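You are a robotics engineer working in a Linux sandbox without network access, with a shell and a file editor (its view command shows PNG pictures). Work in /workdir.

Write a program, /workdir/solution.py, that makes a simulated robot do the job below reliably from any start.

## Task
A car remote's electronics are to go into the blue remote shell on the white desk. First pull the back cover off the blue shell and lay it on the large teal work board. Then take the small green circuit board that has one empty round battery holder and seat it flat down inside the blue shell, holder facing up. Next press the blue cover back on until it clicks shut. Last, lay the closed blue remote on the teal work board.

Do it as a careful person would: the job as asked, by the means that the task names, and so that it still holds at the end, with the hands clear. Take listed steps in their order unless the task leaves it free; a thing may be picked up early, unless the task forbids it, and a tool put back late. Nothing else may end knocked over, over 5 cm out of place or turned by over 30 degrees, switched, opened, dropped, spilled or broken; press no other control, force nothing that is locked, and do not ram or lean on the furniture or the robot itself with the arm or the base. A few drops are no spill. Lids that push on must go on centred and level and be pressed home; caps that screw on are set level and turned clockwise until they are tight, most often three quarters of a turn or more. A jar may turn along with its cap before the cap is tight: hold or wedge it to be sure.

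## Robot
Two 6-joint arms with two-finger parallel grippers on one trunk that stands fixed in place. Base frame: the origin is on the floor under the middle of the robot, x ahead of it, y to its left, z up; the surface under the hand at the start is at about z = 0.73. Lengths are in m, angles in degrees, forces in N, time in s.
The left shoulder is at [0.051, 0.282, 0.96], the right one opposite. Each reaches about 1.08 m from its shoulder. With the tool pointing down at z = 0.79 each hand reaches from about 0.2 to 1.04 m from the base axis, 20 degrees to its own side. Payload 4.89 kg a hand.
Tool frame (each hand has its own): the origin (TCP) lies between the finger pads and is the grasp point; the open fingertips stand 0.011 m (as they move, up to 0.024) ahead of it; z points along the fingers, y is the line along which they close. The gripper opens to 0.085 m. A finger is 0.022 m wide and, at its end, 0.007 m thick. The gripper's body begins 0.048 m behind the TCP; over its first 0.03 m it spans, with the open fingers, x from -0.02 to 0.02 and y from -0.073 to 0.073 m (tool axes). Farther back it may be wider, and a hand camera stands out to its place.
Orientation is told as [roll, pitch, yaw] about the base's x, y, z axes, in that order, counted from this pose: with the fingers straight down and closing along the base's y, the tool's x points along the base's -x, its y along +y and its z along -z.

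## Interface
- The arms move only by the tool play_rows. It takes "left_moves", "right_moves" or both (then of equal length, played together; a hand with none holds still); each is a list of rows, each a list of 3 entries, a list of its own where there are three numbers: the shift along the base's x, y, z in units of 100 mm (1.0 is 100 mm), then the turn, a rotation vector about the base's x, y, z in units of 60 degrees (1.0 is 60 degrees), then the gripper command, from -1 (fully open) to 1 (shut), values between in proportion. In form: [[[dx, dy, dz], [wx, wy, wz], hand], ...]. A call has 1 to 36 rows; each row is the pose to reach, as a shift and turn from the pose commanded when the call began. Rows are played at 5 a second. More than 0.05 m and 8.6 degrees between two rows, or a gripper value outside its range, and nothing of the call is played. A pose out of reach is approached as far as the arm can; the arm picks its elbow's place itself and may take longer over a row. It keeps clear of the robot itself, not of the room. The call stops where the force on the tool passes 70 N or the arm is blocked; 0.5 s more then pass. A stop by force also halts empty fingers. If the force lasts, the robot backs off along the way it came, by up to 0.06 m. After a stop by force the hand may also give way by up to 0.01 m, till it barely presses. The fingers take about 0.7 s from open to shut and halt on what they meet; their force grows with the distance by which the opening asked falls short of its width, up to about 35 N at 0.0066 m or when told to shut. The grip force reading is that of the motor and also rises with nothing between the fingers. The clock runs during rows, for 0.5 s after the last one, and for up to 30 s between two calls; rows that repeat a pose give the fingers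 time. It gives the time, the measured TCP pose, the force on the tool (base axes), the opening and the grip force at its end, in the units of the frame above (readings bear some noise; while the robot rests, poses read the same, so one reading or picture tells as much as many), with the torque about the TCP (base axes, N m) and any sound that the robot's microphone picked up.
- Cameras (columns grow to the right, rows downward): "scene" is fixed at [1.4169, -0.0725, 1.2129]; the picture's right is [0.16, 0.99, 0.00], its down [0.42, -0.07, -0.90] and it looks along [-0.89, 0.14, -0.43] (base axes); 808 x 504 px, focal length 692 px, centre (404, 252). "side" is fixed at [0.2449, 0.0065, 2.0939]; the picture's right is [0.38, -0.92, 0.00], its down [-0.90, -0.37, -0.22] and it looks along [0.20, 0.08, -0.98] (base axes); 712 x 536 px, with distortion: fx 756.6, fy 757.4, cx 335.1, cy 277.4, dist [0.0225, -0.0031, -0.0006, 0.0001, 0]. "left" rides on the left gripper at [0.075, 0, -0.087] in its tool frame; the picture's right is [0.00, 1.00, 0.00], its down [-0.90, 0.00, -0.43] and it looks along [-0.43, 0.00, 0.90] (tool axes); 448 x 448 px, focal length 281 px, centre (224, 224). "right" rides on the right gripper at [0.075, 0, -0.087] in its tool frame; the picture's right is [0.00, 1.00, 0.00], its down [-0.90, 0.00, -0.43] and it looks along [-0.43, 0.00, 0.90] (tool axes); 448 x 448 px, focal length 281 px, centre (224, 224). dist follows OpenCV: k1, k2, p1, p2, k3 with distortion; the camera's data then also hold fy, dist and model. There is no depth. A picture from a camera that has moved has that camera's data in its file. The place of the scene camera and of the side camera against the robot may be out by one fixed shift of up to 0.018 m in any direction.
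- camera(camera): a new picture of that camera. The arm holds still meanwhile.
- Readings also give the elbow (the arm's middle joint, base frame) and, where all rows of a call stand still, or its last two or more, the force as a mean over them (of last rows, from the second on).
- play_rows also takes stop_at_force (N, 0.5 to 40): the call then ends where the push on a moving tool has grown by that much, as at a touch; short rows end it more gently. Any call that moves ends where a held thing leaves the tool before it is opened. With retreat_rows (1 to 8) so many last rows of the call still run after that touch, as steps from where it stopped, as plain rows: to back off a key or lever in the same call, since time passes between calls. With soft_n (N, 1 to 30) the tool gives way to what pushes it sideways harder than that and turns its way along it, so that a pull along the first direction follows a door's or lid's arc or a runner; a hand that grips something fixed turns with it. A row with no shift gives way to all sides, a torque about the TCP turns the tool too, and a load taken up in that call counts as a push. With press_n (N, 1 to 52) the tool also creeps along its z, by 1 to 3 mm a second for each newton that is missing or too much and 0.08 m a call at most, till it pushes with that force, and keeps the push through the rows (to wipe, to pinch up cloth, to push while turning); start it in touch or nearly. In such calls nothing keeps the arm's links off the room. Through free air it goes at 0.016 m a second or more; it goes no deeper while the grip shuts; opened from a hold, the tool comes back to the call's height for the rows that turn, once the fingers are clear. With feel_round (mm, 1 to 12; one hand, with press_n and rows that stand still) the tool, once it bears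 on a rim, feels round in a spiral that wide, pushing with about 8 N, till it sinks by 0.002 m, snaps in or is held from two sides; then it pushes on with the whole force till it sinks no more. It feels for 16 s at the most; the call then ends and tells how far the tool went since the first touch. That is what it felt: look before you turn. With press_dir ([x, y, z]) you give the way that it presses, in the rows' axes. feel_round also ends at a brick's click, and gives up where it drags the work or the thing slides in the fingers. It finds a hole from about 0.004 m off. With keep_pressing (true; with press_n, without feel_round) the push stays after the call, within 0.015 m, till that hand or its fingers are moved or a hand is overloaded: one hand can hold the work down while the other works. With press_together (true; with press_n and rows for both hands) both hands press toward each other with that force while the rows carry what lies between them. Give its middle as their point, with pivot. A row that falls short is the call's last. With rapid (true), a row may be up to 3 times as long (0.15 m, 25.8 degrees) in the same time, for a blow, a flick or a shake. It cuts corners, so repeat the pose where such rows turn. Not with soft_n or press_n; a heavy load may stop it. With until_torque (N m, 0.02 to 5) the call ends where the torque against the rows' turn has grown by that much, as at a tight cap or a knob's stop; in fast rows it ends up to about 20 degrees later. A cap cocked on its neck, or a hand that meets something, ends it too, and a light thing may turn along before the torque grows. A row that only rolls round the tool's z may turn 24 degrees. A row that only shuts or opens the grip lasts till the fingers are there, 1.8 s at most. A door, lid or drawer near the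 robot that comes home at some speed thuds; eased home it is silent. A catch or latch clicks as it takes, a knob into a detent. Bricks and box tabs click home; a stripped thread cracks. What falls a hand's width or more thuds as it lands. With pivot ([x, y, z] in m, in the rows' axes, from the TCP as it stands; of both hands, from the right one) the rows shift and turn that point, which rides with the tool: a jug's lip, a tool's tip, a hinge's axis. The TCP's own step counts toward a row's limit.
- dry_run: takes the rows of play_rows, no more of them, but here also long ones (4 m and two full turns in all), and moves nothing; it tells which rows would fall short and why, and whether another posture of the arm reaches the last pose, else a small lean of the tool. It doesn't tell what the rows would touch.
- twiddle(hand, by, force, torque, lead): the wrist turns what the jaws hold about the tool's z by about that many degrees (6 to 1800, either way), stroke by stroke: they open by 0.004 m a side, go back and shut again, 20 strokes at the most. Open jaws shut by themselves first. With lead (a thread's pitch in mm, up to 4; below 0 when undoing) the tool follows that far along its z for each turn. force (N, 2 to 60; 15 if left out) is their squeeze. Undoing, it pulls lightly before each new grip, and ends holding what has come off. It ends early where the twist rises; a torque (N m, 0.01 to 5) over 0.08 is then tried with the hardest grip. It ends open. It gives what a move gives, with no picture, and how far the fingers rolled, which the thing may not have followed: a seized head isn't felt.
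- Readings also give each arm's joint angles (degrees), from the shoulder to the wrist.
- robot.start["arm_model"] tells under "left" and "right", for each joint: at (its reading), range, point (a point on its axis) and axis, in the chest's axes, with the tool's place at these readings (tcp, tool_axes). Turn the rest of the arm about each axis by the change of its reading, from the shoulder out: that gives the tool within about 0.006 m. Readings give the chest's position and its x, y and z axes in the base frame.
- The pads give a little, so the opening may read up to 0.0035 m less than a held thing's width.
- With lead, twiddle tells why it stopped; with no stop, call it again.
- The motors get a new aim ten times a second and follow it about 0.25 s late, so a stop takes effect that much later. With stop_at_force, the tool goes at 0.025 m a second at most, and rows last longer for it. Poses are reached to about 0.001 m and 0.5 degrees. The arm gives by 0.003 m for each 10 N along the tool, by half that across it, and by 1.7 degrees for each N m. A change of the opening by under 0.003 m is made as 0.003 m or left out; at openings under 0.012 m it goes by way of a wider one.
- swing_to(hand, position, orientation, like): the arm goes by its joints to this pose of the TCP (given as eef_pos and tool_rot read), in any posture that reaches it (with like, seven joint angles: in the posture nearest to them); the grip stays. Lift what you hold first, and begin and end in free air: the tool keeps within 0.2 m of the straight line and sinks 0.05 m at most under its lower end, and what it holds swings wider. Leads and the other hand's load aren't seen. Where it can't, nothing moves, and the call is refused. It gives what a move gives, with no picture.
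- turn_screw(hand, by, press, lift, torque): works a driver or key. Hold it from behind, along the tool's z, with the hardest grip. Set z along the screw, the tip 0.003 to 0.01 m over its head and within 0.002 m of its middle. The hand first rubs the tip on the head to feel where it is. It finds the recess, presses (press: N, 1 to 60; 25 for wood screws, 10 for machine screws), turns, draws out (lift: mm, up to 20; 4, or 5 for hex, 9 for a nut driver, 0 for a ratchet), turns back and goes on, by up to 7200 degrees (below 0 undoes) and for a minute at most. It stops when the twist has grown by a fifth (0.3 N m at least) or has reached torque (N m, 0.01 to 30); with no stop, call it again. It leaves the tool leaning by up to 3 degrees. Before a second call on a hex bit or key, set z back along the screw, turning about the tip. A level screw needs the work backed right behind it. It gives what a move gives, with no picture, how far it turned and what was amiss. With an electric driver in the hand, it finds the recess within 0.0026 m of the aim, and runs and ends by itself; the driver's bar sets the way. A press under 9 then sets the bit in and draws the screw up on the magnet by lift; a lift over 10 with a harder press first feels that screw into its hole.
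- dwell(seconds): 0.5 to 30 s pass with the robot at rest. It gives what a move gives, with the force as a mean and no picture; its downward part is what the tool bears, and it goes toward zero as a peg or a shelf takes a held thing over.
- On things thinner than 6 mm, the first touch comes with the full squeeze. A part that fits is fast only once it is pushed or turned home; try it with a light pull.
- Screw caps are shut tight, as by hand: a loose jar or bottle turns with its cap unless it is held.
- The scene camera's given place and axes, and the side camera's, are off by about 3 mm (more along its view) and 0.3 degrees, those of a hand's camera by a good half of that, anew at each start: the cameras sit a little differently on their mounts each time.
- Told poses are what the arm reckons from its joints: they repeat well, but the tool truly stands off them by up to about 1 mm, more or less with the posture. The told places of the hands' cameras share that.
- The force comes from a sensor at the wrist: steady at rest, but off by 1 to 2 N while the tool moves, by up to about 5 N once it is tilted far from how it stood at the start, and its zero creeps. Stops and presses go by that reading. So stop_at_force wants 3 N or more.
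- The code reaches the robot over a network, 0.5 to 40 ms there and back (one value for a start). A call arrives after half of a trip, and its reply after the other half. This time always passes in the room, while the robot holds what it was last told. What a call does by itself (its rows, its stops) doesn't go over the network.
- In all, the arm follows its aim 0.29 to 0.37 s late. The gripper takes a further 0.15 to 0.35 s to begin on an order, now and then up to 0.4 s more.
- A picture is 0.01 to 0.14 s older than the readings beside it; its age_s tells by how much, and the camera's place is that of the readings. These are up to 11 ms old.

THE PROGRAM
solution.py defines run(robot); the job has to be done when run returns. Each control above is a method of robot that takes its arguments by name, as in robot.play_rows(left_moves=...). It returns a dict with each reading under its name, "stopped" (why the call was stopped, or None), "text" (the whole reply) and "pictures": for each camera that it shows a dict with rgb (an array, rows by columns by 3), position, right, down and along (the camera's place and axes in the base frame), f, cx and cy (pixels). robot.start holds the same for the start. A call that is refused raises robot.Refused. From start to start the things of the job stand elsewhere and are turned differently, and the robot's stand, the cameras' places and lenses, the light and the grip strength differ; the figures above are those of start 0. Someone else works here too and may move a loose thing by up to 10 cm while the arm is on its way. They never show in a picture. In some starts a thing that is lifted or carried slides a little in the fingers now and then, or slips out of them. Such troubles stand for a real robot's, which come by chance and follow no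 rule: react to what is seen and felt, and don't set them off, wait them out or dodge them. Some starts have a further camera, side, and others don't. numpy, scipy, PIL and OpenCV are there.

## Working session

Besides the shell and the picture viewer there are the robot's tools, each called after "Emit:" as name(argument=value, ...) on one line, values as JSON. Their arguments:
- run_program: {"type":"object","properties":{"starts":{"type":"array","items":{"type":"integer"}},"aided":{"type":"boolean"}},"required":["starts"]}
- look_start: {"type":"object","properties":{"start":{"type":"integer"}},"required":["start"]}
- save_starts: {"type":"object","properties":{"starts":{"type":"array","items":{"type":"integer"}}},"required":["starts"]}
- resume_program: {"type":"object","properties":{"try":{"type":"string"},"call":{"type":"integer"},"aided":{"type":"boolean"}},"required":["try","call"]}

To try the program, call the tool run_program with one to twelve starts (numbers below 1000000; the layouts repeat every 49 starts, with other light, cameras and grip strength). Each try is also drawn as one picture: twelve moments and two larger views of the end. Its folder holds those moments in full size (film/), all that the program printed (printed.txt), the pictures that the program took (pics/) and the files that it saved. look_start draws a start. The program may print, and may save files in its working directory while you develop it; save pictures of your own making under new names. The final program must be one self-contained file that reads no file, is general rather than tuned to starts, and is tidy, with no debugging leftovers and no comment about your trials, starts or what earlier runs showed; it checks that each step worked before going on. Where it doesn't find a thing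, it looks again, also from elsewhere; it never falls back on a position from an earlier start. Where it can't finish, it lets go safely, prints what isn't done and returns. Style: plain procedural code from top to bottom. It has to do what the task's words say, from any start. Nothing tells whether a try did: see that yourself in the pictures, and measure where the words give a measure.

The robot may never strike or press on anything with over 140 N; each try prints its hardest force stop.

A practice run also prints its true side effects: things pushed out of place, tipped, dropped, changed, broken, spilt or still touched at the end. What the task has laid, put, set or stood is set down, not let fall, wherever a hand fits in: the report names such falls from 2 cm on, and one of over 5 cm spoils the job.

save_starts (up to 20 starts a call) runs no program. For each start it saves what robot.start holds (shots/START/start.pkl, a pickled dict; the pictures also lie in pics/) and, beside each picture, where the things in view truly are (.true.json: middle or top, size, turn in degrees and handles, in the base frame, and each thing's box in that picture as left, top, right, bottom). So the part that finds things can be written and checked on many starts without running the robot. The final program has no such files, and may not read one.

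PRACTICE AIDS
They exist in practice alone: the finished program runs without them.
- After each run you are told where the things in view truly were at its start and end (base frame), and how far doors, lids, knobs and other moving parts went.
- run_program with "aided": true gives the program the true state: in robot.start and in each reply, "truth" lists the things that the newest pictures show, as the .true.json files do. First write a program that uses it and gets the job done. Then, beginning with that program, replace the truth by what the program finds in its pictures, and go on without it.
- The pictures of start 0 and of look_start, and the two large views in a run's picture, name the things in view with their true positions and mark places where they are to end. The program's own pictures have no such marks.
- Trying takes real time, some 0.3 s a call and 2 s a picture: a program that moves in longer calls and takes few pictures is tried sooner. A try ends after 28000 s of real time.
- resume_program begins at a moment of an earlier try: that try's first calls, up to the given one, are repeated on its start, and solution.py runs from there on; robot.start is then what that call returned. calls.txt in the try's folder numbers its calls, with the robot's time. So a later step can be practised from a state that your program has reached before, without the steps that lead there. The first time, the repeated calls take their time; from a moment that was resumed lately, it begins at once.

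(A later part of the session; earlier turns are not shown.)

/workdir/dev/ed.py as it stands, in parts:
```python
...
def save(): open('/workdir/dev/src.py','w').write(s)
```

Emit:
run_program(starts=[145,200,203,206,209,212,215,218,221,224,227,230], aided=false)

```text
start 145: the program ran to its end; ended at 474 s after 313 calls; force stops 0; side effects: none; picture: runs/035_start145/film.png
truly, at the start (base frame, m): new remote shell middle [0.637, -0.09, 0.735], turned -180.0 degrees; work board middle [0.63, 0.235, 0.736], turned -178.0 degrees; grey remote's circuit board middle [0.56, -0.149, 0.732], turned 17.0 degrees; blue remote's front shell top [0.63, -0.09, 0.736], turned -180.0 degrees; coin cell middle [0.592, -0.315, 0.736], turned -90.0 degrees; coin cell middle [0.589, -0.345, 0.736], turned -90.0 degrees; cell tray middle [0.59, -0.345, 0.733], turned 90.0 degrees; coin cell middle [0.592, -0.375, 0.736], turned -90.0 degrees; cell tester button middle [0.721, -0.365, 0.755], slid to -0.0 (shut 0.0, open 0.002); cell tester middle [0.715, -0.365, 0.742], turned -90.0 degrees; signal tester button middle [0.736, -0.275, 0.755], slid to -0.0 (shut 0.0, open 0.002); remote shell middle [0.657, -0.469, 0.741], turned 176.0 degrees; small plastic bag middle [0.613, 0.215, 0.744]; signal tester middle [0.73, -0.275, 0.741], turned -90.0 degrees; small plastic bag middle [0.608, 0.298, 0.744]; remote shell middle [0.657, -0.527, 0.741], turned 1.0 degrees
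truly, at the end (base frame, m): new remote shell middle [0.741, 0.146, 0.747], turned -179.0 degrees; work board middle [0.63, 0.235, 0.736], turned -178.0 degrees; grey remote's circuit board middle [0.734, 0.147, 0.75], turned -179.0 degrees; blue remote's front shell top [0.734, 0.146, 0.748], turned -179.0 degrees; open plastic bag middle [0.6, 0.419, 0.788]; small plastic bag middle [0.608, 0.298, 0.744]; small plastic bag middle [0.613, 0.215, 0.744]; coin cell middle [0.592, -0.375, 0.736], turned -90.0 degrees; coin cell middle [0.589, -0.345, 0.736], turned -90.0 degrees; cell tray middle [0.59, -0.345, 0.733], turned 90.0 degrees; coin cell middle [0.592, -0.315, 0.736], turned -90.0 degrees; remote shell middle [0.657, -0.469, 0.741], turned 176.0 degrees; spares box latch middle [0.608, -0.585, 0.757], turned to -0.0 degrees (shut 0.0, open 80.0); remote shell middle [0.657, -0.527, 0.741], turned 1.0 degrees; cell tester button middle [0.721, -0.365, 0.755], slid to -0.0 (shut 0.0, open 0.002); cell tester middle [0.715, -0.365, 0.742], turned -90.0 degrees
truly, parts that move: cell tester button slides from 0 (shut) to 2 (open) mm: -0 at the start, -0 to -0 on the way, -0 at the end; signal tester button slides from 0 (shut) to 2 (open) mm: -0 at the start, -0 to -0 on the way, -0 at the end; spares box latch turns from 0 (shut) to 80 (open) degrees: -0 at the start, -0 to -0 on the way, -0 at the end; grey remote cell clip slides from 0 (shut) to 3 (open) mm: -0 at the start, -0 to -0 on the way, -0 at the end; spares box lid turns from 0 (shut) to 175 (open) degrees: -0 at the start, -0 to -0 on the way, -0 at the end
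Setback: the cover slipped out of the fingers
Setback: the circuit board slipped out of the fingers
Setback: the circuit board slipped out of the fingers
The closed remote lies on the work board.

start 200: the program ran to its end; ended at 306 s after 204 calls; force stops 0; side effects: none; picture: runs/035_start200/film.png
truly, at the start (base frame, m): new remote shell middle [0.537, -0.09, 0.735], turned -180.0 degrees; work board middle [0.584, 0.202, 0.736], turned 83.0 degrees; grey remote's circuit board middle [0.49, -0.211, 0.732], turned 61.0 degrees; blue remote's front shell top [0.53, -0.09, 0.736], turned -180.0 degrees; coin cell middle [0.489, -0.345, 0.736], turned -90.0 degrees; coin cell middle [0.492, -0.315, 0.736], turned -90.0 degrees; cell tester button middle [0.621, -0.365, 0.755], slid to -0.0 (shut 0.0, open 0.002); coin cell middle [0.492, -0.375, 0.736], turned -90.0 degrees; cell tray middle [0.49, -0.345, 0.733], turned 90.0 degrees; cell tester middle [0.615, -0.365, 0.742], turned -90.0 degrees; signal tester button middle [0.636, -0.275, 0.755], slid to -0.0 (shut 0.0, open 0.002); signal tester middle [0.63, -0.275, 0.741], turned -90.0 degrees; bag of spare parts middle [0.702, 0.379, 0.771]; remote shell middle [0.557, -0.469, 0.741], turned 176.0 degrees; small plastic bag middle [0.513, 0.215, 0.744]; small plastic bag middle [0.508, 0.298, 0.744]
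truly, at the end (base frame, m): new remote shell middle [0.555, 0.056, 0.747], turned 180.0 degrees; work board middle [0.584, 0.202, 0.736], turned 83.0 degrees; grey remote's circuit board middle [0.549, 0.056, 0.75], turned 180.0 degrees; blue remote's front shell top [0.548, 0.056, 0.748], turned 180.0 degrees; open plastic bag middle [0.5, 0.405, 0.789]; small plastic bag middle [0.508, 0.298, 0.744]; small plastic bag middle [0.513, 0.215, 0.744]; coin cell middle [0.492, -0.375, 0.736], turned -90.0 degrees; remote shell middle [0.557, -0.469, 0.741], turned 176.0 degrees; coin cell middle [0.489, -0.345, 0.736], turned -90.0 degrees; cell tray middle [0.49, -0.345, 0.733], turned 90.0 degrees; cell tester button middle [0.621, -0.365, 0.755], slid to -0.0 (shut 0.0, open 0.002); coin cell middle [0.492, -0.315, 0.736], turned -90.0 degrees; remote shell middle [0.557, -0.527, 0.741], turned 1.0 degrees; cell tester middle [0.615, -0.365, 0.742], turned -90.0 degrees; spares box latch middle [0.508, -0.585, 0.757], turned to -0.0 degrees (shut 0.0, open 80.0)
truly, parts that move: cell tester button slides from 0 (shut) to 2 (open) mm: -0 at the start, -0 to -0 on the way, -0 at the end; signal tester button slides from 0 (shut) to 2 (open) mm: -0 at the start, -0 to -0 on the way, -0 at the end; spares box latch turns from 0 (shut) to 80 (open) degrees: -0 at the start, -0 to -0 on the way, -0 at the end; spares box lid turns from 0 (shut) to 175 (open) degrees: -0 at the start, -0 to -0 on the way, -0 at the end; grey remote cell clip slides from 0 (shut) to 3 (open) mm: -0 at the start, -0 to -0 on the way, -0 at the end
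The closed remote lies on the work board.

start 203: the program ran to its end; ended at 536 s after 371 calls; force stops 0; side effects: none; picture: runs/035_start203/film.png
truly, at the start (base frame, m): new remote shell middle [0.587, -0.09, 0.735], turned -180.0 degrees; work board middle [0.496, 0.18, 0.736], turned 176.0 degrees; grey remote's circuit board middle [0.558, -0.224, 0.732], turned -123.0 degrees; blue remote's front shell top [0.58, -0.09, 0.736], turned -180.0 degrees; cell tester button middle [0.671, -0.365, 0.755], slid to -0.0 (shut 0.0, open 0.002); cell tester middle [0.665, -0.365, 0.742], turned -90.0 degrees; signal tester button middle [0.686, -0.275, 0.755], slid to -0.0 (shut 0.0, open 0.002); remote shell middle [0.607, -0.469, 0.741], turned 176.0 degrees; coin cell middle [0.542, -0.375, 0.736], turned -90.0 degrees; coin cell middle [0.539, -0.345, 0.736], turned -90.0 degrees; signal tester middle [0.68, -0.275, 0.741], turned -90.0 degrees; cell tray middle [0.54, -0.345, 0.733], turned 90.0 degrees; remote shell middle [0.693, -0.469, 0.741], turned 3.0 degrees; coin cell middle [0.542, -0.315, 0.736], turned -90.0 degrees; used cell pot middle [0.772, -0.39, 0.753], turned -90.0 degrees; thin coin cell middle [0.772, -0.378, 0.735], turned -90.0 degrees
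truly, at the end (base frame, m): new remote shell middle [0.602, 0.077, 0.747], turned 179.0 degrees; work board middle [0.496, 0.18, 0.736], turned 176.0 degrees; grey remote's circuit board middle [0.594, 0.076, 0.75], turned 179.0 degrees; blue remote's front shell top [0.596, 0.077, 0.748], turned 179.0 degrees; small plastic bag middle [0.558, 0.298, 0.744]; open plastic bag middle [0.55, 0.405, 0.777]; small plastic bag middle [0.563, 0.215, 0.744]; coin cell middle [0.542, -0.375, 0.736], turned -90.0 degrees; coin cell middle [0.539, -0.345, 0.736], turned -90.0 degrees; cell tray middle [0.54, -0.345, 0.733], turned 90.0 degrees; remote shell middle [0.607, -0.469, 0.741], turned 176.0 degrees; coin cell middle [0.542, -0.315, 0.736], turned -90.0 degrees; remote shell middle [0.607, -0.527, 0.741], turned 1.0 degrees; spares box latch middle [0.557, -0.585, 0.757], turned to -0.0 degrees (shut 0.0, open 80.0); cell tester button middle [0.671, -0.365, 0.755], slid to -0.0 (shut 0.0, open 0.002); cell tester middle [0.665, -0.365, 0.742], turned -90.0 degrees
truly, parts that move: cell tester button slides from 0 (shut) to 2 (open) mm: -0 at the start, -0 to -0 on the way, -0 at the end; signal tester button slides from 0 (shut) to 2 (open) mm: -0 at the start, -0 to -0 on the way, -0 at the end; spares box latch turns from 0 (shut) to 80 (open) degrees: -0 at the start, -0 to -0 on the way, -0 at the end; spares box lid turns from 0 (shut) to 175 (open) degrees: -0 at the start, -0 to -0 on the way, -0 at the end; grey remote cell clip slides from 0 (shut) to 3 (open) mm: -0 at the start, -0 to -0 on the way, -0 at the end
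Setback: the shell slipped out of the fingers
Setback: the circuit board slipped out of the fingers
Setback: the cover slipped out of the fingers
Setback: the cover slipped out of the fingers
The closed remote lies on the work board.

start 206: the program ran to its end; ended at 317 s after 211 calls; force stops 0; side effects: none; picture: runs/035_start206/film.png
truly, at the start (base frame, m): new remote shell middle [0.587, -0.04, 0.735], turned -180.0 degrees; work board middle [0.549, 0.257, 0.736], turned 161.0 degrees; grey remote's circuit board middle [0.522, -0.129, 0.732], turned -99.0 degrees; blue remote's front shell top [0.58, -0.04, 0.736], turned -180.0 degrees; cell tester button middle [0.671, -0.315, 0.755], slid to -0.0 (shut 0.0, open 0.002); small plastic bag middle [0.563, 0.265, 0.744]; signal tester button middle [0.686, -0.225, 0.755], slid to -0.0 (shut 0.0, open 0.002); cell tester middle [0.665, -0.315, 0.742], turned -90.0 degrees; coin cell middle [0.542, -0.265, 0.736], turned -90.0 degrees; coin cell middle [0.539, -0.295, 0.736], turned -90.0 degrees; coin cell middle [0.542, -0.325, 0.736], turned -90.0 degrees; cell tray middle [0.54, -0.295, 0.733], turned 90.0 degrees; signal tester middle [0.68, -0.225, 0.741], turned -90.0 degrees; small plastic bag middle [0.558, 0.348, 0.744]; remote shell middle [0.607, -0.419, 0.741], turned 176.0 degrees; bag of spare parts middle [0.752, 0.431, 0.762]
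truly, at the end (base frame, m): new remote shell middle [0.644, 0.123, 0.747], turned -180.0 degrees; work board middle [0.549, 0.257, 0.736], turned 161.0 degrees; grey remote's circuit board middle [0.637, 0.123, 0.75], turned 180.0 degrees; blue remote's front shell top [0.637, 0.123, 0.748], turned -180.0 degrees; small plastic bag middle [0.563, 0.265, 0.744]; small plastic bag middle [0.558, 0.348, 0.744]; spares box latch middle [0.557, -0.535, 0.757], turned to -0.0 degrees (shut 0.0, open 80.0); remote shell middle [0.607, -0.419, 0.741], turned 176.0 degrees; coin cell middle [0.542, -0.325, 0.736], turned -90.0 degrees; remote shell middle [0.607, -0.477, 0.741], turned 1.0 degrees; open plastic bag middle [0.553, 0.466, 0.785]; coin cell middle [0.539, -0.295, 0.736], turned -90.0 degrees; cell tray middle [0.54, -0.295, 0.733], turned 90.0 degrees; spares box lid middle [0.65, -0.535, 0.766], turned to -0.0 degrees (shut 0.0, open 175.0); remote shell middle [0.607, -0.535, 0.741], turned -3.0 degrees; coin cell middle [0.542, -0.265, 0.736], turned -90.0 degrees
truly, parts that move: cell tester button slides from 0 (shut) to 2 (open) mm: -0 at the start, -0 to -0 on the way, -0 at the end; signal tester button slides from 0 (shut) to 2 (open) mm: -0 at the start, -0 to -0 on the way, -0 at the end; spares box latch turns from 0 (shut) to 80 (open) degrees: -0 at the start, -0 to -0 on the way, -0 at the end; spares box lid turns from 0 (shut) to 175 (open) degrees: -0 at the start, -0 to -0 on the way, -0 at the end; grey remote cell clip slides from 0 (shut) to 3 (open) mm: -0 at the start, -0 to -0 on the way, -0 at the end
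The closed remote lies on the work board.

start 209: the program ran to its end; ended at 455 s after 307 calls; force stops 0; side effects: none; picture: runs/035_start209/film.png
truly, at the start (base frame, m): new remote shell middle [0.587, -0.04, 0.735], turned -180.0 degrees; work board middle [0.559, 0.339, 0.736], turned 179.0 degrees; grey remote's circuit board middle [0.669, -0.017, 0.732], turned -77.0 degrees; blue remote's front shell top [0.58, -0.04, 0.736], turned -180.0 degrees; used cell pot middle [0.772, -0.34, 0.753], turned -90.0 degrees; cell tester button middle [0.671, -0.315, 0.755], slid to -0.0 (shut 0.0, open 0.002); thin coin cell middle [0.772, -0.328, 0.735], turned -90.0 degrees; signal tester button middle [0.686, -0.225, 0.755], slid to -0.0 (shut 0.0, open 0.002); thin coin cell middle [0.772, -0.352, 0.735], turned -90.0 degrees; cell tester middle [0.665, -0.315, 0.742], turned -90.0 degrees; signal tester middle [0.68, -0.225, 0.741], turned -90.0 degrees; remote shell middle [0.693, -0.419, 0.741], turned 3.0 degrees; remote shell middle [0.607, -0.419, 0.741], turned 176.0 degrees; remote shell middle [0.693, -0.477, 0.741], turned 179.0 degrees; open plastic bag middle [0.55, 0.455, 0.789]; plastic job tag middle [0.682, -0.13, 0.731], turned -94.0 degrees
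truly, at the end (base frame, m): new remote shell middle [0.446, 0.244, 0.747], turned -179.0 degrees; work board middle [0.559, 0.339, 0.736], turned 179.0 degrees; grey remote's circuit board middle [0.439, 0.243, 0.75], turned -179.0 degrees; blue remote's front shell top [0.439, 0.243, 0.748], turned -179.0 degrees; small plastic bag middle [0.563, 0.265, 0.744]; remote back cover middle [0.439, 0.243, 0.754], turned -179.0 degrees; small plastic bag middle [0.558, 0.348, 0.744]; spares box latch middle [0.558, -0.535, 0.757], turned to -0.0 degrees (shut 0.0, open 80.0); remote shell middle [0.607, -0.419, 0.741], turned 176.0 degrees; open plastic bag middle [0.55, 0.455, 0.789]; coin cell middle [0.542, -0.325, 0.736], turned -90.0 degrees; remote shell middle [0.607, -0.477, 0.741], turned 1.0 degrees; coin cell middle [0.539, -0.295, 0.736], turned -90.0 degrees; cell tray middle [0.54, -0.295, 0.733], turned 90.0 degrees; spares box lid middle [0.65, -0.535, 0.766], turned to -0.0 degrees (shut 0.0, open 175.0); remote shell middle [0.607, -0.535, 0.741], turned -3.0 degrees
truly, parts that move: cell tester button slides from 0 (shut) to 2 (open) mm: -0 at the start, -0 to -0 on the way, -0 at the end; signal tester button slides from 0 (shut) to 2 (open) mm: -0 at the start, -0 to -0 on the way, -0 at the end; spares box latch turns from 0 (shut) to 80 (open) degrees: -0 at the start, -0 to -0 on the way, -0 at the end; spares box lid turns from 0 (shut) to 175 (open) degrees: -0 at the start, -0 to -0 on the way, -0 at the end; grey remote cell clip slides from 0 (shut) to 3 (open) mm: -0 at the start, -0 to -0 on the way, -0 at the end
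Setback: the shell slipped out of the fingers
Setback: the cover has slid in the fingers
Setback: the cover slipped out of the fingers
Setback: the cover slipped out of the fingers
The closed remote lies on the work board.

start 212: the program ran to its end; ended at 321 s after 214 calls; force stops 0; side effects: none; picture: runs/035_start212/film.png
truly, at the start (base frame, m): new remote shell middle [0.587, -0.14, 0.735], turned -180.0 degrees; work board middle [0.521, 0.199, 0.736], turned -35.0 degrees; grey remote's circuit board middle [0.587, -0.225, 0.732], turned 77.0 degrees; blue remote's front shell top [0.58, -0.14, 0.736], turned -180.0 degrees; small plastic bag middle [0.563, 0.165, 0.744]; cell tester button middle [0.671, -0.415, 0.755], slid to -0.0 (shut 0.0, open 0.002); signal tester button middle [0.686, -0.325, 0.755], slid to -0.0 (shut 0.0, open 0.002); small plastic bag middle [0.558, 0.248, 0.744]; cell tester middle [0.665, -0.415, 0.742], turned -90.0 degrees; signal tester middle [0.68, -0.325, 0.741], turned -90.0 degrees; used cell pot middle [0.772, -0.44, 0.753], turned -90.0 degrees; coin cell middle [0.542, -0.365, 0.736], turned -90.0 degrees; coin cell middle [0.539, -0.395, 0.736], turned -90.0 degrees; open plastic bag middle [0.55, 0.355, 0.789]; cell tray middle [0.54, -0.395, 0.733], turned 90.0 degrees; coin cell middle [0.542, -0.425, 0.736], turned -90.0 degrees
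truly, at the end (base frame, m): new remote shell middle [0.594, 0.04, 0.747], turned 180.0 degrees; work board middle [0.521, 0.199, 0.736], turned -35.0 degrees; grey remote's circuit board middle [0.588, 0.04, 0.75], turned 179.0 degrees; blue remote's front shell top [0.587, 0.04, 0.748], turned 180.0 degrees; open plastic bag middle [0.55, 0.355, 0.789]; small plastic bag middle [0.558, 0.248, 0.744]; coin cell middle [0.542, -0.425, 0.736], turned -90.0 degrees; coin cell middle [0.539, -0.395, 0.736], turned -90.0 degrees; cell tray middle [0.54, -0.395, 0.733], turned 90.0 degrees; coin cell middle [0.542, -0.365, 0.736], turned -90.0 degrees; small plastic bag middle [0.563, 0.165, 0.744]; remote shell middle [0.607, -0.519, 0.741], turned 176.0 degrees; cell tester button middle [0.671, -0.415, 0.755], slid to -0.0 (shut 0.0, open 0.002); cell tester middle [0.665, -0.415, 0.742], turned -90.0 degrees; remote shell middle [0.607, -0.577, 0.741], turned 1.0 degrees; signal tester button middle [0.686, -0.325, 0.755], slid to -0.0 (shut 0.0, open 0.002)
truly, parts that move: cell tester button slides from 0 (shut) to 2 (open) mm: -0 at the start, -0 to -0 on the way, -0 at the end; signal tester button slides from 0 (shut) to 2 (open) mm: -0 at the start, -0 to -0 on the way, -0 at the end; grey remote cell clip slides from 0 (shut) to 3 (open) mm: -0 at the start, -0 to -0 on the way, -0 at the end; spares box lid turns from 0 (shut) to 175 (open) degrees: -0 at the start, -0 to -0 on the way, -0 at the end
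The closed remote lies on the work board.

start 215: the program ran to its end; ended at 389 s after 272 calls; force stops 0; side effects: none; picture: runs/035_start215/film.png
truly, at the start (base frame, m): new remote shell middle [0.587, -0.04, 0.735], turned -180.0 degrees; work board middle [0.593, 0.217, 0.736], turned 8.0 degrees; grey remote's circuit board middle [0.551, -0.116, 0.732], turned -50.0 degrees; blue remote's front shell top [0.58, -0.04, 0.736], turned -180.0 degrees; bag of spare parts middle [0.75, 0.428, 0.765]; signal tester button middle [0.686, -0.225, 0.755], slid to -0.0 (shut 0.0, open 0.002); signal tester middle [0.68, -0.225, 0.741], turned -90.0 degrees; cell tester button middle [0.671, -0.315, 0.755], slid to -0.0 (shut 0.0, open 0.002); cell tester middle [0.665, -0.315, 0.742], turned -90.0 degrees; small plastic bag middle [0.563, 0.265, 0.744]; used cell pot middle [0.772, -0.34, 0.753], turned -90.0 degrees; small plastic bag middle [0.558, 0.348, 0.744]; plastic job tag middle [0.682, -0.13, 0.731], turned -94.0 degrees; thin coin cell middle [0.772, -0.328, 0.735], turned -90.0 degrees; plastic job tag middle [0.729, -0.118, 0.731], turned -87.0 degrees; thin coin cell middle [0.772, -0.352, 0.735], turned -90.0 degrees
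truly, at the end (base frame, m): new remote shell middle [0.563, 0.113, 0.747], turned -179.0 degrees; work board middle [0.593, 0.217, 0.736], turned 8.0 degrees; grey remote's circuit board middle [0.557, 0.113, 0.75], turned 180.0 degrees; blue remote's front shell top [0.557, 0.113, 0.748], turned -179.0 degrees; small plastic bag middle [0.563, 0.265, 0.744]; small plastic bag middle [0.558, 0.348, 0.744]; spares box latch middle [0.557, -0.535, 0.757], turned to -0.0 degrees (shut 0.0, open 80.0); remote shell middle [0.607, -0.419, 0.741], turned 176.0 degrees; coin cell middle [0.542, -0.325, 0.736], turned -90.0 degrees; remote shell middle [0.607, -0.477, 0.741], turned 1.0 degrees; open plastic bag middle [0.55, 0.455, 0.777]; coin cell middle [0.539, -0.295, 0.736], turned -90.0 degrees; cell tray middle [0.54, -0.295, 0.733], turned 90.0 degrees; remote back cover middle [0.557, 0.113, 0.754], turned -179.0 degrees; spares box lid middle [0.65, -0.535, 0.766], turned to -0.0 degrees (shut 0.0, open 175.0); remote shell middle [0.607, -0.535, 0.741], turned -3.0 degrees
truly, parts that move: signal tester button slides from 0 (shut) to 2 (open) mm: -0 at the start, -0 to -0 on the way, -0 at the end; cell tester button slides from 0 (shut) to 2 (open) mm: -0 at the start, -0 to -0 on the way, -0 at the end; spares box latch turns from 0 (shut) to 80 (open) degrees: -0 at the start, -0 to -0 on the way, -0 at the end; spares box lid turns from 0 (shut) to 175 (open) degrees: -0 at the start, -0 to -0 on the way, -0 at the end; grey remote cell clip slides from 0 (shut) to 3 (open) mm: -0 at the start, -0 to -0 on the way, -0 at the end
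Setback: the part does not line up with the shell
The closed remote lies on the work board.

start 218: the program ran to its end; ended at 354 s after 236 calls; force stops 0; side effects: none; picture: runs/035_start218/film.png
truly, at the start (base frame, m): new remote shell middle [0.537, -0.09, 0.735], turned -180.0 degrees; work board middle [0.481, 0.223, 0.736], turned 5.0 degrees; grey remote's circuit board middle [0.638, -0.05, 0.732], turned 103.0 degrees; blue remote's front shell top [0.53, -0.09, 0.736], turned -180.0 degrees; used cell pot middle [0.722, -0.39, 0.753], turned -90.0 degrees; cell tester button middle [0.621, -0.365, 0.755], slid to -0.0 (shut 0.0, open 0.002); thin coin cell middle [0.722, -0.378, 0.735], turned -90.0 degrees; signal tester button middle [0.636, -0.275, 0.755], slid to -0.0 (shut 0.0, open 0.002); thin coin cell middle [0.722, -0.402, 0.735], turned -90.0 degrees; cell tester middle [0.615, -0.365, 0.742], turned -90.0 degrees; signal tester middle [0.63, -0.275, 0.741], turned -90.0 degrees; small plastic bag middle [0.513, 0.215, 0.744]; remote shell middle [0.643, -0.469, 0.741], turned 3.0 degrees; small plastic bag middle [0.508, 0.298, 0.744]; bag of spare parts middle [0.702, 0.377, 0.767]; remote shell middle [0.643, -0.527, 0.741], turned 179.0 degrees
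truly, at the end (base frame, m): new remote shell middle [0.634, 0.14, 0.747], turned 180.0 degrees; work board middle [0.481, 0.223, 0.736], turned 5.0 degrees; grey remote's circuit board middle [0.628, 0.141, 0.75], turned 180.0 degrees; blue remote's front shell top [0.628, 0.14, 0.748], turned 180.0 degrees; small plastic bag middle [0.508, 0.298, 0.744]; open plastic bag middle [0.5, 0.417, 0.786]; small plastic bag middle [0.513, 0.215, 0.744]; coin cell middle [0.492, -0.375, 0.736], turned -90.0 degrees; remote shell middle [0.557, -0.469, 0.741], turned 176.0 degrees; coin cell middle [0.489, -0.345, 0.736], turned -90.0 degrees; cell tray middle [0.49, -0.345, 0.733], turned 90.0 degrees; cell tester button middle [0.621, -0.365, 0.755], slid to -0.0 (shut 0.0, open 0.002); coin cell middle [0.492, -0.315, 0.736], turned -90.0 degrees; remote shell middle [0.557, -0.527, 0.741], turned 1.0 degrees; cell tester middle [0.615, -0.365, 0.742], turned -90.0 degrees; spares box latch middle [0.507, -0.585, 0.757], turned to -0.0 degrees (shut 0.0, open 80.0)
truly, parts that move: cell tester button slides from 0 (shut) to 2 (open) mm: -0 at the start, -0 to -0 on the way, -0 at the end; signal tester button slides from 0 (shut) to 2 (open) mm: -0 at the start, -0 to -0 on the way, -0 at the end; spares box latch turns from 0 (shut) to 80 (open) degrees: -0 at the start, -0 to -0 on the way, -0 at the end; spares box lid turns from 0 (shut) to 175 (open) degrees: -0 at the start, -0 to -0 on the way, -0 at the end; grey remote cell clip slides from 0 (shut) to 3 (open) mm: -0 at the start, -0 to -0 on the way, -0 at the end
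Setback: the circuit board slipped out of the fingers
The closed remote lies on the work board.

start 221: the program ran to its end; ended at 314 s after 204 calls; force stops 0; side effects: none; picture: runs/035_start221/film.png
truly, at the start (base frame, m): new remote shell middle [0.587, -0.09, 0.735], turned -180.0 degrees; work board middle [0.51, 0.187, 0.736], turned 166.0 degrees; grey remote's circuit board middle [0.7, -0.087, 0.732], turned 27.0 degrees; blue remote's front shell top [0.58, -0.09, 0.736], turned -180.0 degrees; coin cell middle [0.542, -0.315, 0.736], turned -90.0 degrees; small plastic bag middle [0.563, 0.215, 0.744]; coin cell middle [0.539, -0.345, 0.736], turned -90.0 degrees; signal tester button middle [0.686, -0.275, 0.755], slid to -0.0 (shut 0.0, open 0.002); cell tray middle [0.54, -0.345, 0.733], turned 90.0 degrees; cell tester button middle [0.671, -0.365, 0.755], slid to -0.0 (shut 0.0, open 0.002); coin cell middle [0.542, -0.375, 0.736], turned -90.0 degrees; signal tester middle [0.68, -0.275, 0.741], turned -90.0 degrees; small plastic bag middle [0.558, 0.298, 0.744]; cell tester middle [0.665, -0.365, 0.742], turned -90.0 degrees; plastic job tag middle [0.682, -0.18, 0.731], turned -94.0 degrees; bag of spare parts middle [0.753, 0.385, 0.761]
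truly, at the end (base frame, m): new remote shell middle [0.615, 0.065, 0.747], turned 179.0 degrees; work board middle [0.51, 0.187, 0.736], turned 166.0 degrees; grey remote's circuit board middle [0.608, 0.066, 0.75], turned 179.0 degrees; blue remote's front shell top [0.608, 0.065, 0.748], turned 179.0 degrees; small plastic bag middle [0.558, 0.298, 0.744]; open plastic bag middle [0.548, 0.41, 0.777]; small plastic bag middle [0.563, 0.215, 0.744]; coin cell middle [0.542, -0.375, 0.736], turned -90.0 degrees; coin cell middle [0.539, -0.345, 0.736], turned -90.0 degrees; cell tray middle [0.54, -0.345, 0.733], turned 90.0 degrees; remote shell middle [0.607, -0.469, 0.741], turned 176.0 degrees; coin cell middle [0.542, -0.315, 0.736], turned -90.0 degrees; remote shell middle [0.607, -0.527, 0.741], turned 1.0 degrees; spares box latch middle [0.557, -0.585, 0.757], turned to -0.0 degrees (shut 0.0, open 80.0); cell tester button middle [0.671, -0.365, 0.755], slid to -0.0 (shut 0.0, open 0.002); cell tester middle [0.665, -0.365, 0.742], turned -90.0 degrees
truly, parts that move: signal tester button slides from 0 (shut) to 2 (open) mm: -0 at the start, -0 to -0 on the way, -0 at the end; cell tester button slides from 0 (shut) to 2 (open) mm: -0 at the start, -0 to -0 on the way, -0 at the end; spares box lid turns from 0 (shut) to 175 (open) degrees: -0 at the start, -0 to -0 on the way, -0 at the end; grey remote cell clip slides from 0 (shut) to 3 (open) mm: -0 at the start, -0 to -0 on the way, -0 at the end; spares box latch turns from 0 (shut) to 80 (open) degrees: -0 at the start, -0 to -0 on the way, -0 at the end
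The closed remote lies on the work board.

start 224: the program ran to its end; ended at 353 s after 237 calls; force stops 0; side effects: none; picture: runs/035_start224/film.png
truly, at the start (base frame, m): new remote shell middle [0.537, -0.09, 0.735], turned -180.0 degrees; work board middle [0.507, 0.264, 0.736], turned 75.0 degrees; grey remote's circuit board middle [0.533, -0.155, 0.732], turned 178.0 degrees; blue remote's front shell top [0.53, -0.09, 0.736], turned -180.0 degrees; signal tester button middle [0.636, -0.275, 0.755], slid to -0.0 (shut 0.0, open 0.002); signal tester middle [0.63, -0.275, 0.741], turned -90.0 degrees; cell tester button middle [0.621, -0.365, 0.755], slid to -0.0 (shut 0.0, open 0.002); plastic job tag middle [0.632, -0.18, 0.731], turned -94.0 degrees; plastic job tag middle [0.679, -0.168, 0.731], turned -87.0 degrees; cell tester middle [0.615, -0.365, 0.742], turned -90.0 degrees; used cell pot middle [0.722, -0.39, 0.753], turned -90.0 degrees; bag of spare parts middle [0.703, 0.376, 0.769]; thin coin cell middle [0.722, -0.402, 0.735], turned -90.0 degrees; coin cell middle [0.492, -0.315, 0.736], turned -90.0 degrees; open plastic bag middle [0.5, 0.405, 0.789]; coin cell middle [0.489, -0.345, 0.736], turned -90.0 degrees
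truly, at the end (base frame, m): new remote shell middle [0.565, 0.094, 0.747], turned -180.0 degrees; work board middle [0.507, 0.264, 0.736], turned 75.0 degrees; grey remote's circuit board middle [0.558, 0.094, 0.75], turned 180.0 degrees; blue remote's front shell top [0.558, 0.094, 0.748], turned -180.0 degrees; open plastic bag middle [0.5, 0.405, 0.789]; small plastic bag middle [0.508, 0.298, 0.744]; small plastic bag middle [0.513, 0.215, 0.744]; coin cell middle [0.492, -0.375, 0.736], turned -90.0 degrees; remote shell middle [0.557, -0.469, 0.741], turned 176.0 degrees; coin cell middle [0.489, -0.345, 0.736], turned -90.0 degrees; cell tray middle [0.49, -0.345, 0.733], turned 90.0 degrees; cell tester button middle [0.621, -0.365, 0.755], slid to -0.0 (shut 0.0, open 0.002); coin cell middle [0.492, -0.315, 0.736], turned -90.0 degrees; remote shell middle [0.557, -0.527, 0.741], turned 1.0 degrees; cell tester middle [0.615, -0.365, 0.742], turned -90.0 degrees; spares box latch middle [0.507, -0.585, 0.757], turned to -0.0 degrees (shut 0.0, open 80.0)
truly, parts that move: signal tester button slides from 0 (shut) to 2 (open) mm: -0 at the start, -0 to -0 on the way, -0 at the end; cell tester button slides from 0 (shut) to 2 (open) mm: -0 at the start, -0 to -0 on the way, -0 at the end; spares box latch turns from 0 (shut) to 80 (open) degrees: -0 at the start, -0 to -0 on the way, -0 at the end; spares box lid turns from 0 (shut) to 175 (open) degrees: -0 at the start, -0 to -0 on the way, -0 at the end; grey remote cell clip slides from 0 (shut) to 3 (open) mm: -0 at the start, -0 to -0 on the way, -0 at the end
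Setback: the circuit board slipped out of the fingers
The closed remote lies on the work board.

start 227: the program ran to its end; ended at 520 s after 349 calls; force stops 0; side effects: none; picture: runs/035_start227/film.png
truly, at the start (base frame, m): new remote shell middle [0.637, -0.09, 0.735], turned -180.0 degrees; work board middle [0.678, 0.246, 0.736], turned -111.0 degrees; grey remote's circuit board middle [0.545, -0.089, 0.732], turned 122.0 degrees; blue remote's front shell top [0.63, -0.09, 0.736], turned -180.0 degrees; small plastic bag middle [0.608, 0.298, 0.744]; open plastic bag middle [0.6, 0.405, 0.789]; small plastic bag middle [0.613, 0.215, 0.744]; cell tester button middle [0.721, -0.365, 0.755], slid to -0.0 (shut 0.0, open 0.002); signal tester button middle [0.736, -0.275, 0.755], slid to -0.0 (shut 0.0, open 0.002); cell tester middle [0.715, -0.365, 0.742], turned -90.0 degrees; signal tester middle [0.73, -0.275, 0.741], turned -90.0 degrees; bag of spare parts middle [0.8, 0.378, 0.772]; used cell pot middle [0.822, -0.39, 0.753], turned -90.0 degrees; coin cell middle [0.592, -0.315, 0.736], turned -90.0 degrees; coin cell middle [0.589, -0.345, 0.736], turned -90.0 degrees; coin cell middle [0.592, -0.375, 0.736], turned -90.0 degrees
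truly, at the end (base frame, m): new remote shell middle [0.696, 0.084, 0.747], turned 180.0 degrees; work board middle [0.678, 0.246, 0.736], turned -111.0 degrees; grey remote's circuit board middle [0.69, 0.084, 0.75], turned 180.0 degrees; blue remote's front shell top [0.69, 0.084, 0.748], turned 180.0 degrees; open plastic bag middle [0.6, 0.405, 0.789]; small plastic bag middle [0.608, 0.298, 0.744]; small plastic bag middle [0.613, 0.215, 0.744]; coin cell middle [0.592, -0.375, 0.736], turned -90.0 degrees; coin cell middle [0.589, -0.345, 0.736], turned -90.0 degrees; cell tray middle [0.59, -0.345, 0.733], turned 90.0 degrees; coin cell middle [0.592, -0.315, 0.736], turned -90.0 degrees; remote shell middle [0.657, -0.469, 0.741], turned 176.0 degrees; spares box latch middle [0.608, -0.585, 0.757], turned to -0.0 degrees (shut 0.0, open 80.0); remote shell middle [0.657, -0.527, 0.741], turned 1.0 degrees; cell tester button middle [0.721, -0.365, 0.755], slid to -0.0 (shut 0.0, open 0.002); cell tester middle [0.715, -0.365, 0.742], turned -90.0 degrees
truly, parts that move: cell tester button slides from 0 (shut) to 2 (open) mm: -0 at the start, -0 to -0 on the way, -0 at the end; signal tester button slides from 0 (shut) to 2 (open) mm: -0 at the start, -0 to -0 on the way, -0 at the end; spares box latch turns from 0 (shut) to 80 (open) degrees: -0 at the start, -0 to -0 on the way, -0 at the end; grey remote cell clip slides from 0 (shut) to 3 (open) mm: -0 at the start, -0 to -0 on the way, -0 at the end; spares box lid turns from 0 (shut) to 175 (open) degrees: -0 at the start, -0 to -0 on the way, -0 at the end
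Setback: the cover slipped out of the fingers
Setback: the cover slipped out of the fingers
Setback: the cover slipped out of the fingers
The closed remote lies on the work board.

start 230: the program ran to its end; ended at 302 s after 201 calls; force stops 0; side effects: none; picture: runs/035_start230/film.png
truly, at the start (base frame, m): new remote shell middle [0.587, -0.09, 0.735], turned -180.0 degrees; work board middle [0.549, 0.151, 0.736], turned 3.0 degrees; grey remote's circuit board middle [0.541, -0.241, 0.732], turned -21.0 degrees; blue remote's front shell top [0.58, -0.09, 0.736], turned -180.0 degrees; cell tester button middle [0.671, -0.365, 0.755], slid to -0.0 (shut 0.0, open 0.002); remote shell middle [0.693, -0.469, 0.741], turned 3.0 degrees; cell tester middle [0.665, -0.365, 0.742], turned -90.0 degrees; small plastic bag middle [0.563, 0.215, 0.744]; used cell pot middle [0.772, -0.39, 0.753], turned -90.0 degrees; remote shell middle [0.607, -0.469, 0.741], turned 176.0 degrees; thin coin cell middle [0.772, -0.402, 0.735], turned -90.0 degrees; thin coin cell middle [0.772, -0.378, 0.735], turned -90.0 degrees; remote shell middle [0.693, -0.527, 0.741], turned 179.0 degrees; signal tester button middle [0.686, -0.275, 0.755], slid to -0.0 (shut 0.0, open 0.002); remote shell middle [0.607, -0.527, 0.741], turned 1.0 degrees; signal tester middle [0.68, -0.275, 0.741], turned -90.0 degrees
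truly, at the end (base frame, m): new remote shell middle [0.578, 0.055, 0.747], turned -180.0 degrees; work board middle [0.549, 0.151, 0.736], turned 3.0 degrees; grey remote's circuit board middle [0.571, 0.056, 0.75], turned -180.0 degrees; blue remote's front shell top [0.571, 0.055, 0.748], turned -180.0 degrees; small plastic bag middle [0.558, 0.298, 0.744]; open plastic bag middle [0.55, 0.405, 0.777]; small plastic bag middle [0.563, 0.215, 0.744]; coin cell middle [0.542, -0.375, 0.736], turned -90.0 degrees; coin cell middle [0.539, -0.345, 0.736], turned -90.0 degrees; cell tray middle [0.54, -0.345, 0.733], turned 90.0 degrees; remote shell middle [0.607, -0.469, 0.741], turned 176.0 degrees; coin cell middle [0.542, -0.315, 0.736], turned -90.0 degrees; remote shell middle [0.607, -0.527, 0.741], turned 1.0 degrees; spares box latch middle [0.557, -0.585, 0.757], turned to -0.0 degrees (shut 0.0, open 80.0); cell tester button middle [0.671, -0.365, 0.755], slid to -0.0 (shut 0.0, open 0.002); cell tester middle [0.665, -0.365, 0.742], turned -90.0 degrees
truly, parts that move: cell tester button slides from 0 (shut) to 2 (open) mm: -0 at the start, -0 to -0 on the way, -0 at the end; signal tester button slides from 0 (shut) to 2 (open) mm: -0 at the start, -0 to -0 on the way, -0 at the end; spares box latch turns from 0 (shut) to 80 (open) degrees: -0 at the start, -0 to -0 on the way, -0 at the end; grey remote cell clip slides from 0 (shut) to 3 (open) mm: -0 at the start, -0 to -0 on the way, -0 at the end; spares box lid turns from 0 (shut) to 175 (open) degrees: -0 at the start, -0 to -0 on the way, -0 at the end
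The closed remote lies on the work board.
```

```bash
cd /workdir; python3 - <<'E'
import glob
from PIL import Image, ImageDraw
runs=sorted(glob.glob('runs/035_start*'))
W=Image.new('RGB',(260*6,300*2))
for i,r in enumerate(runs):
    f=sorted(glob.glob(r+'/pics/*_left.png'))[-1]
    im=Image.open(f).convert('RGB').crop((144,110,304,295)).resize((260,300),Image.LANCZOS); ImageDraw.Draw(im).text((4,4),r[-3:],fill='yellow'); W.paste(im,(260*(i%6),300*(i//6)))
W.save('dev/ends.png')
E
cmp solution.py runs/035_start230/solution.py && echo 'final file is the tested one'
```

```text
final file is the tested one
```

View /workdir/dev/ends.png

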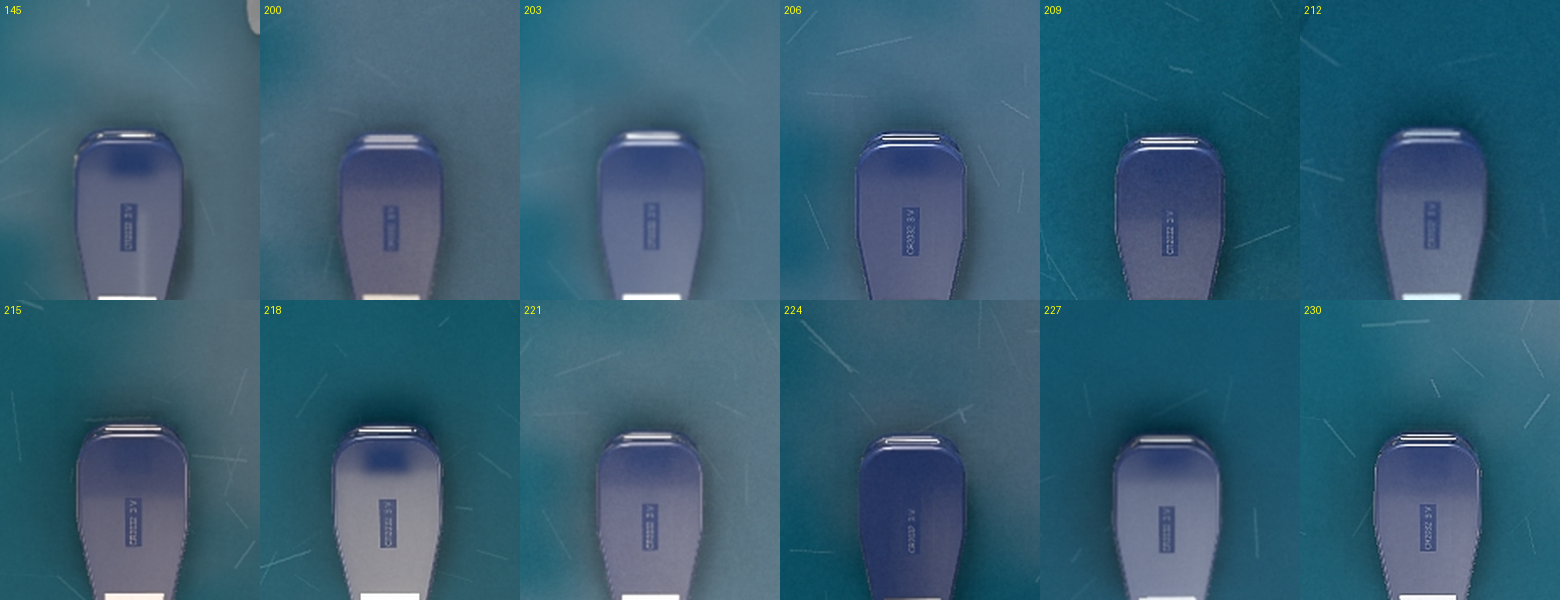

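View /workdir/runs/035_start203/film.png

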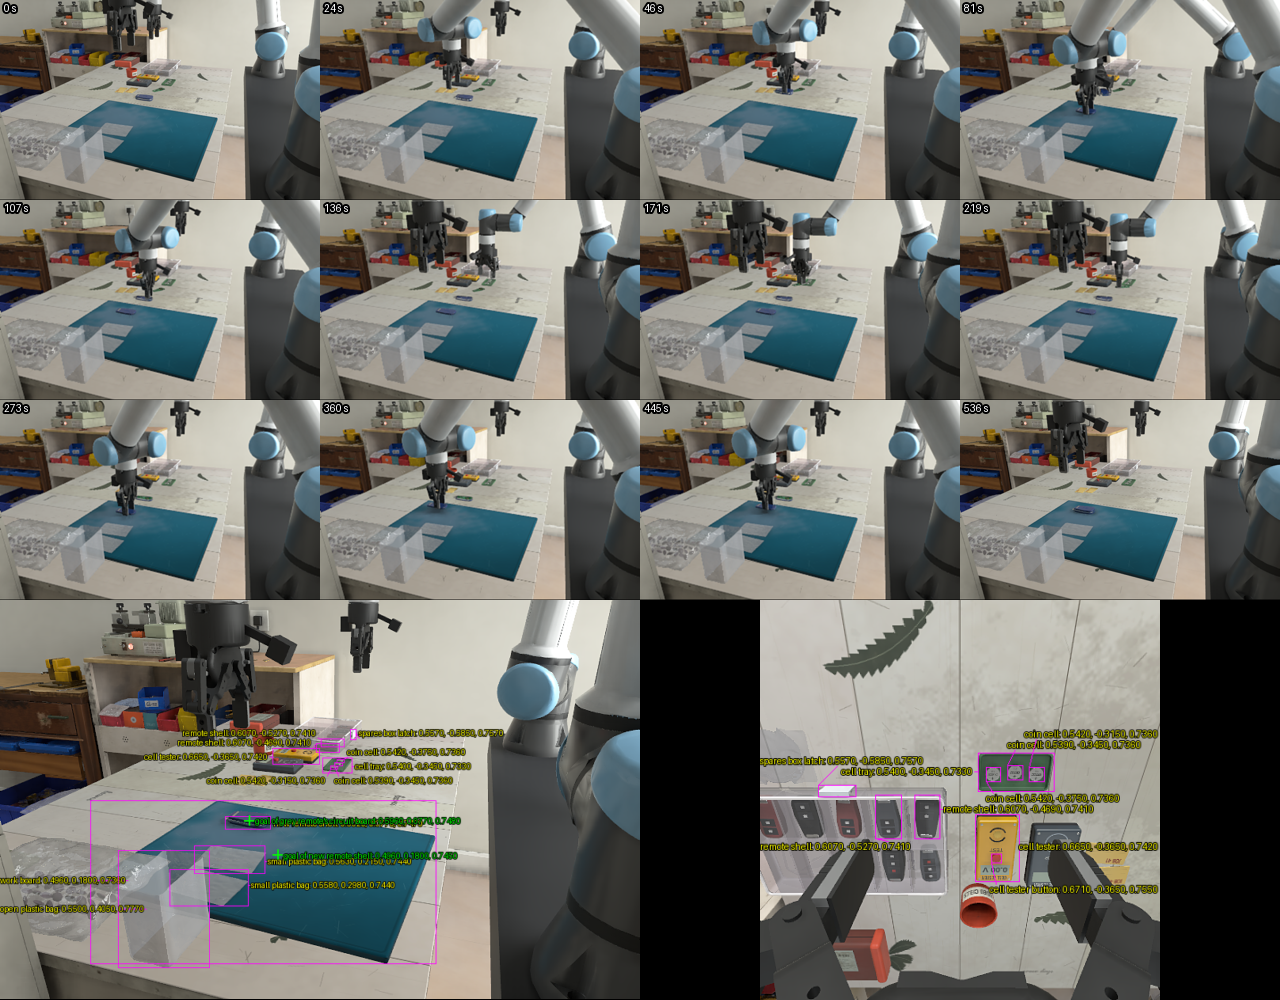

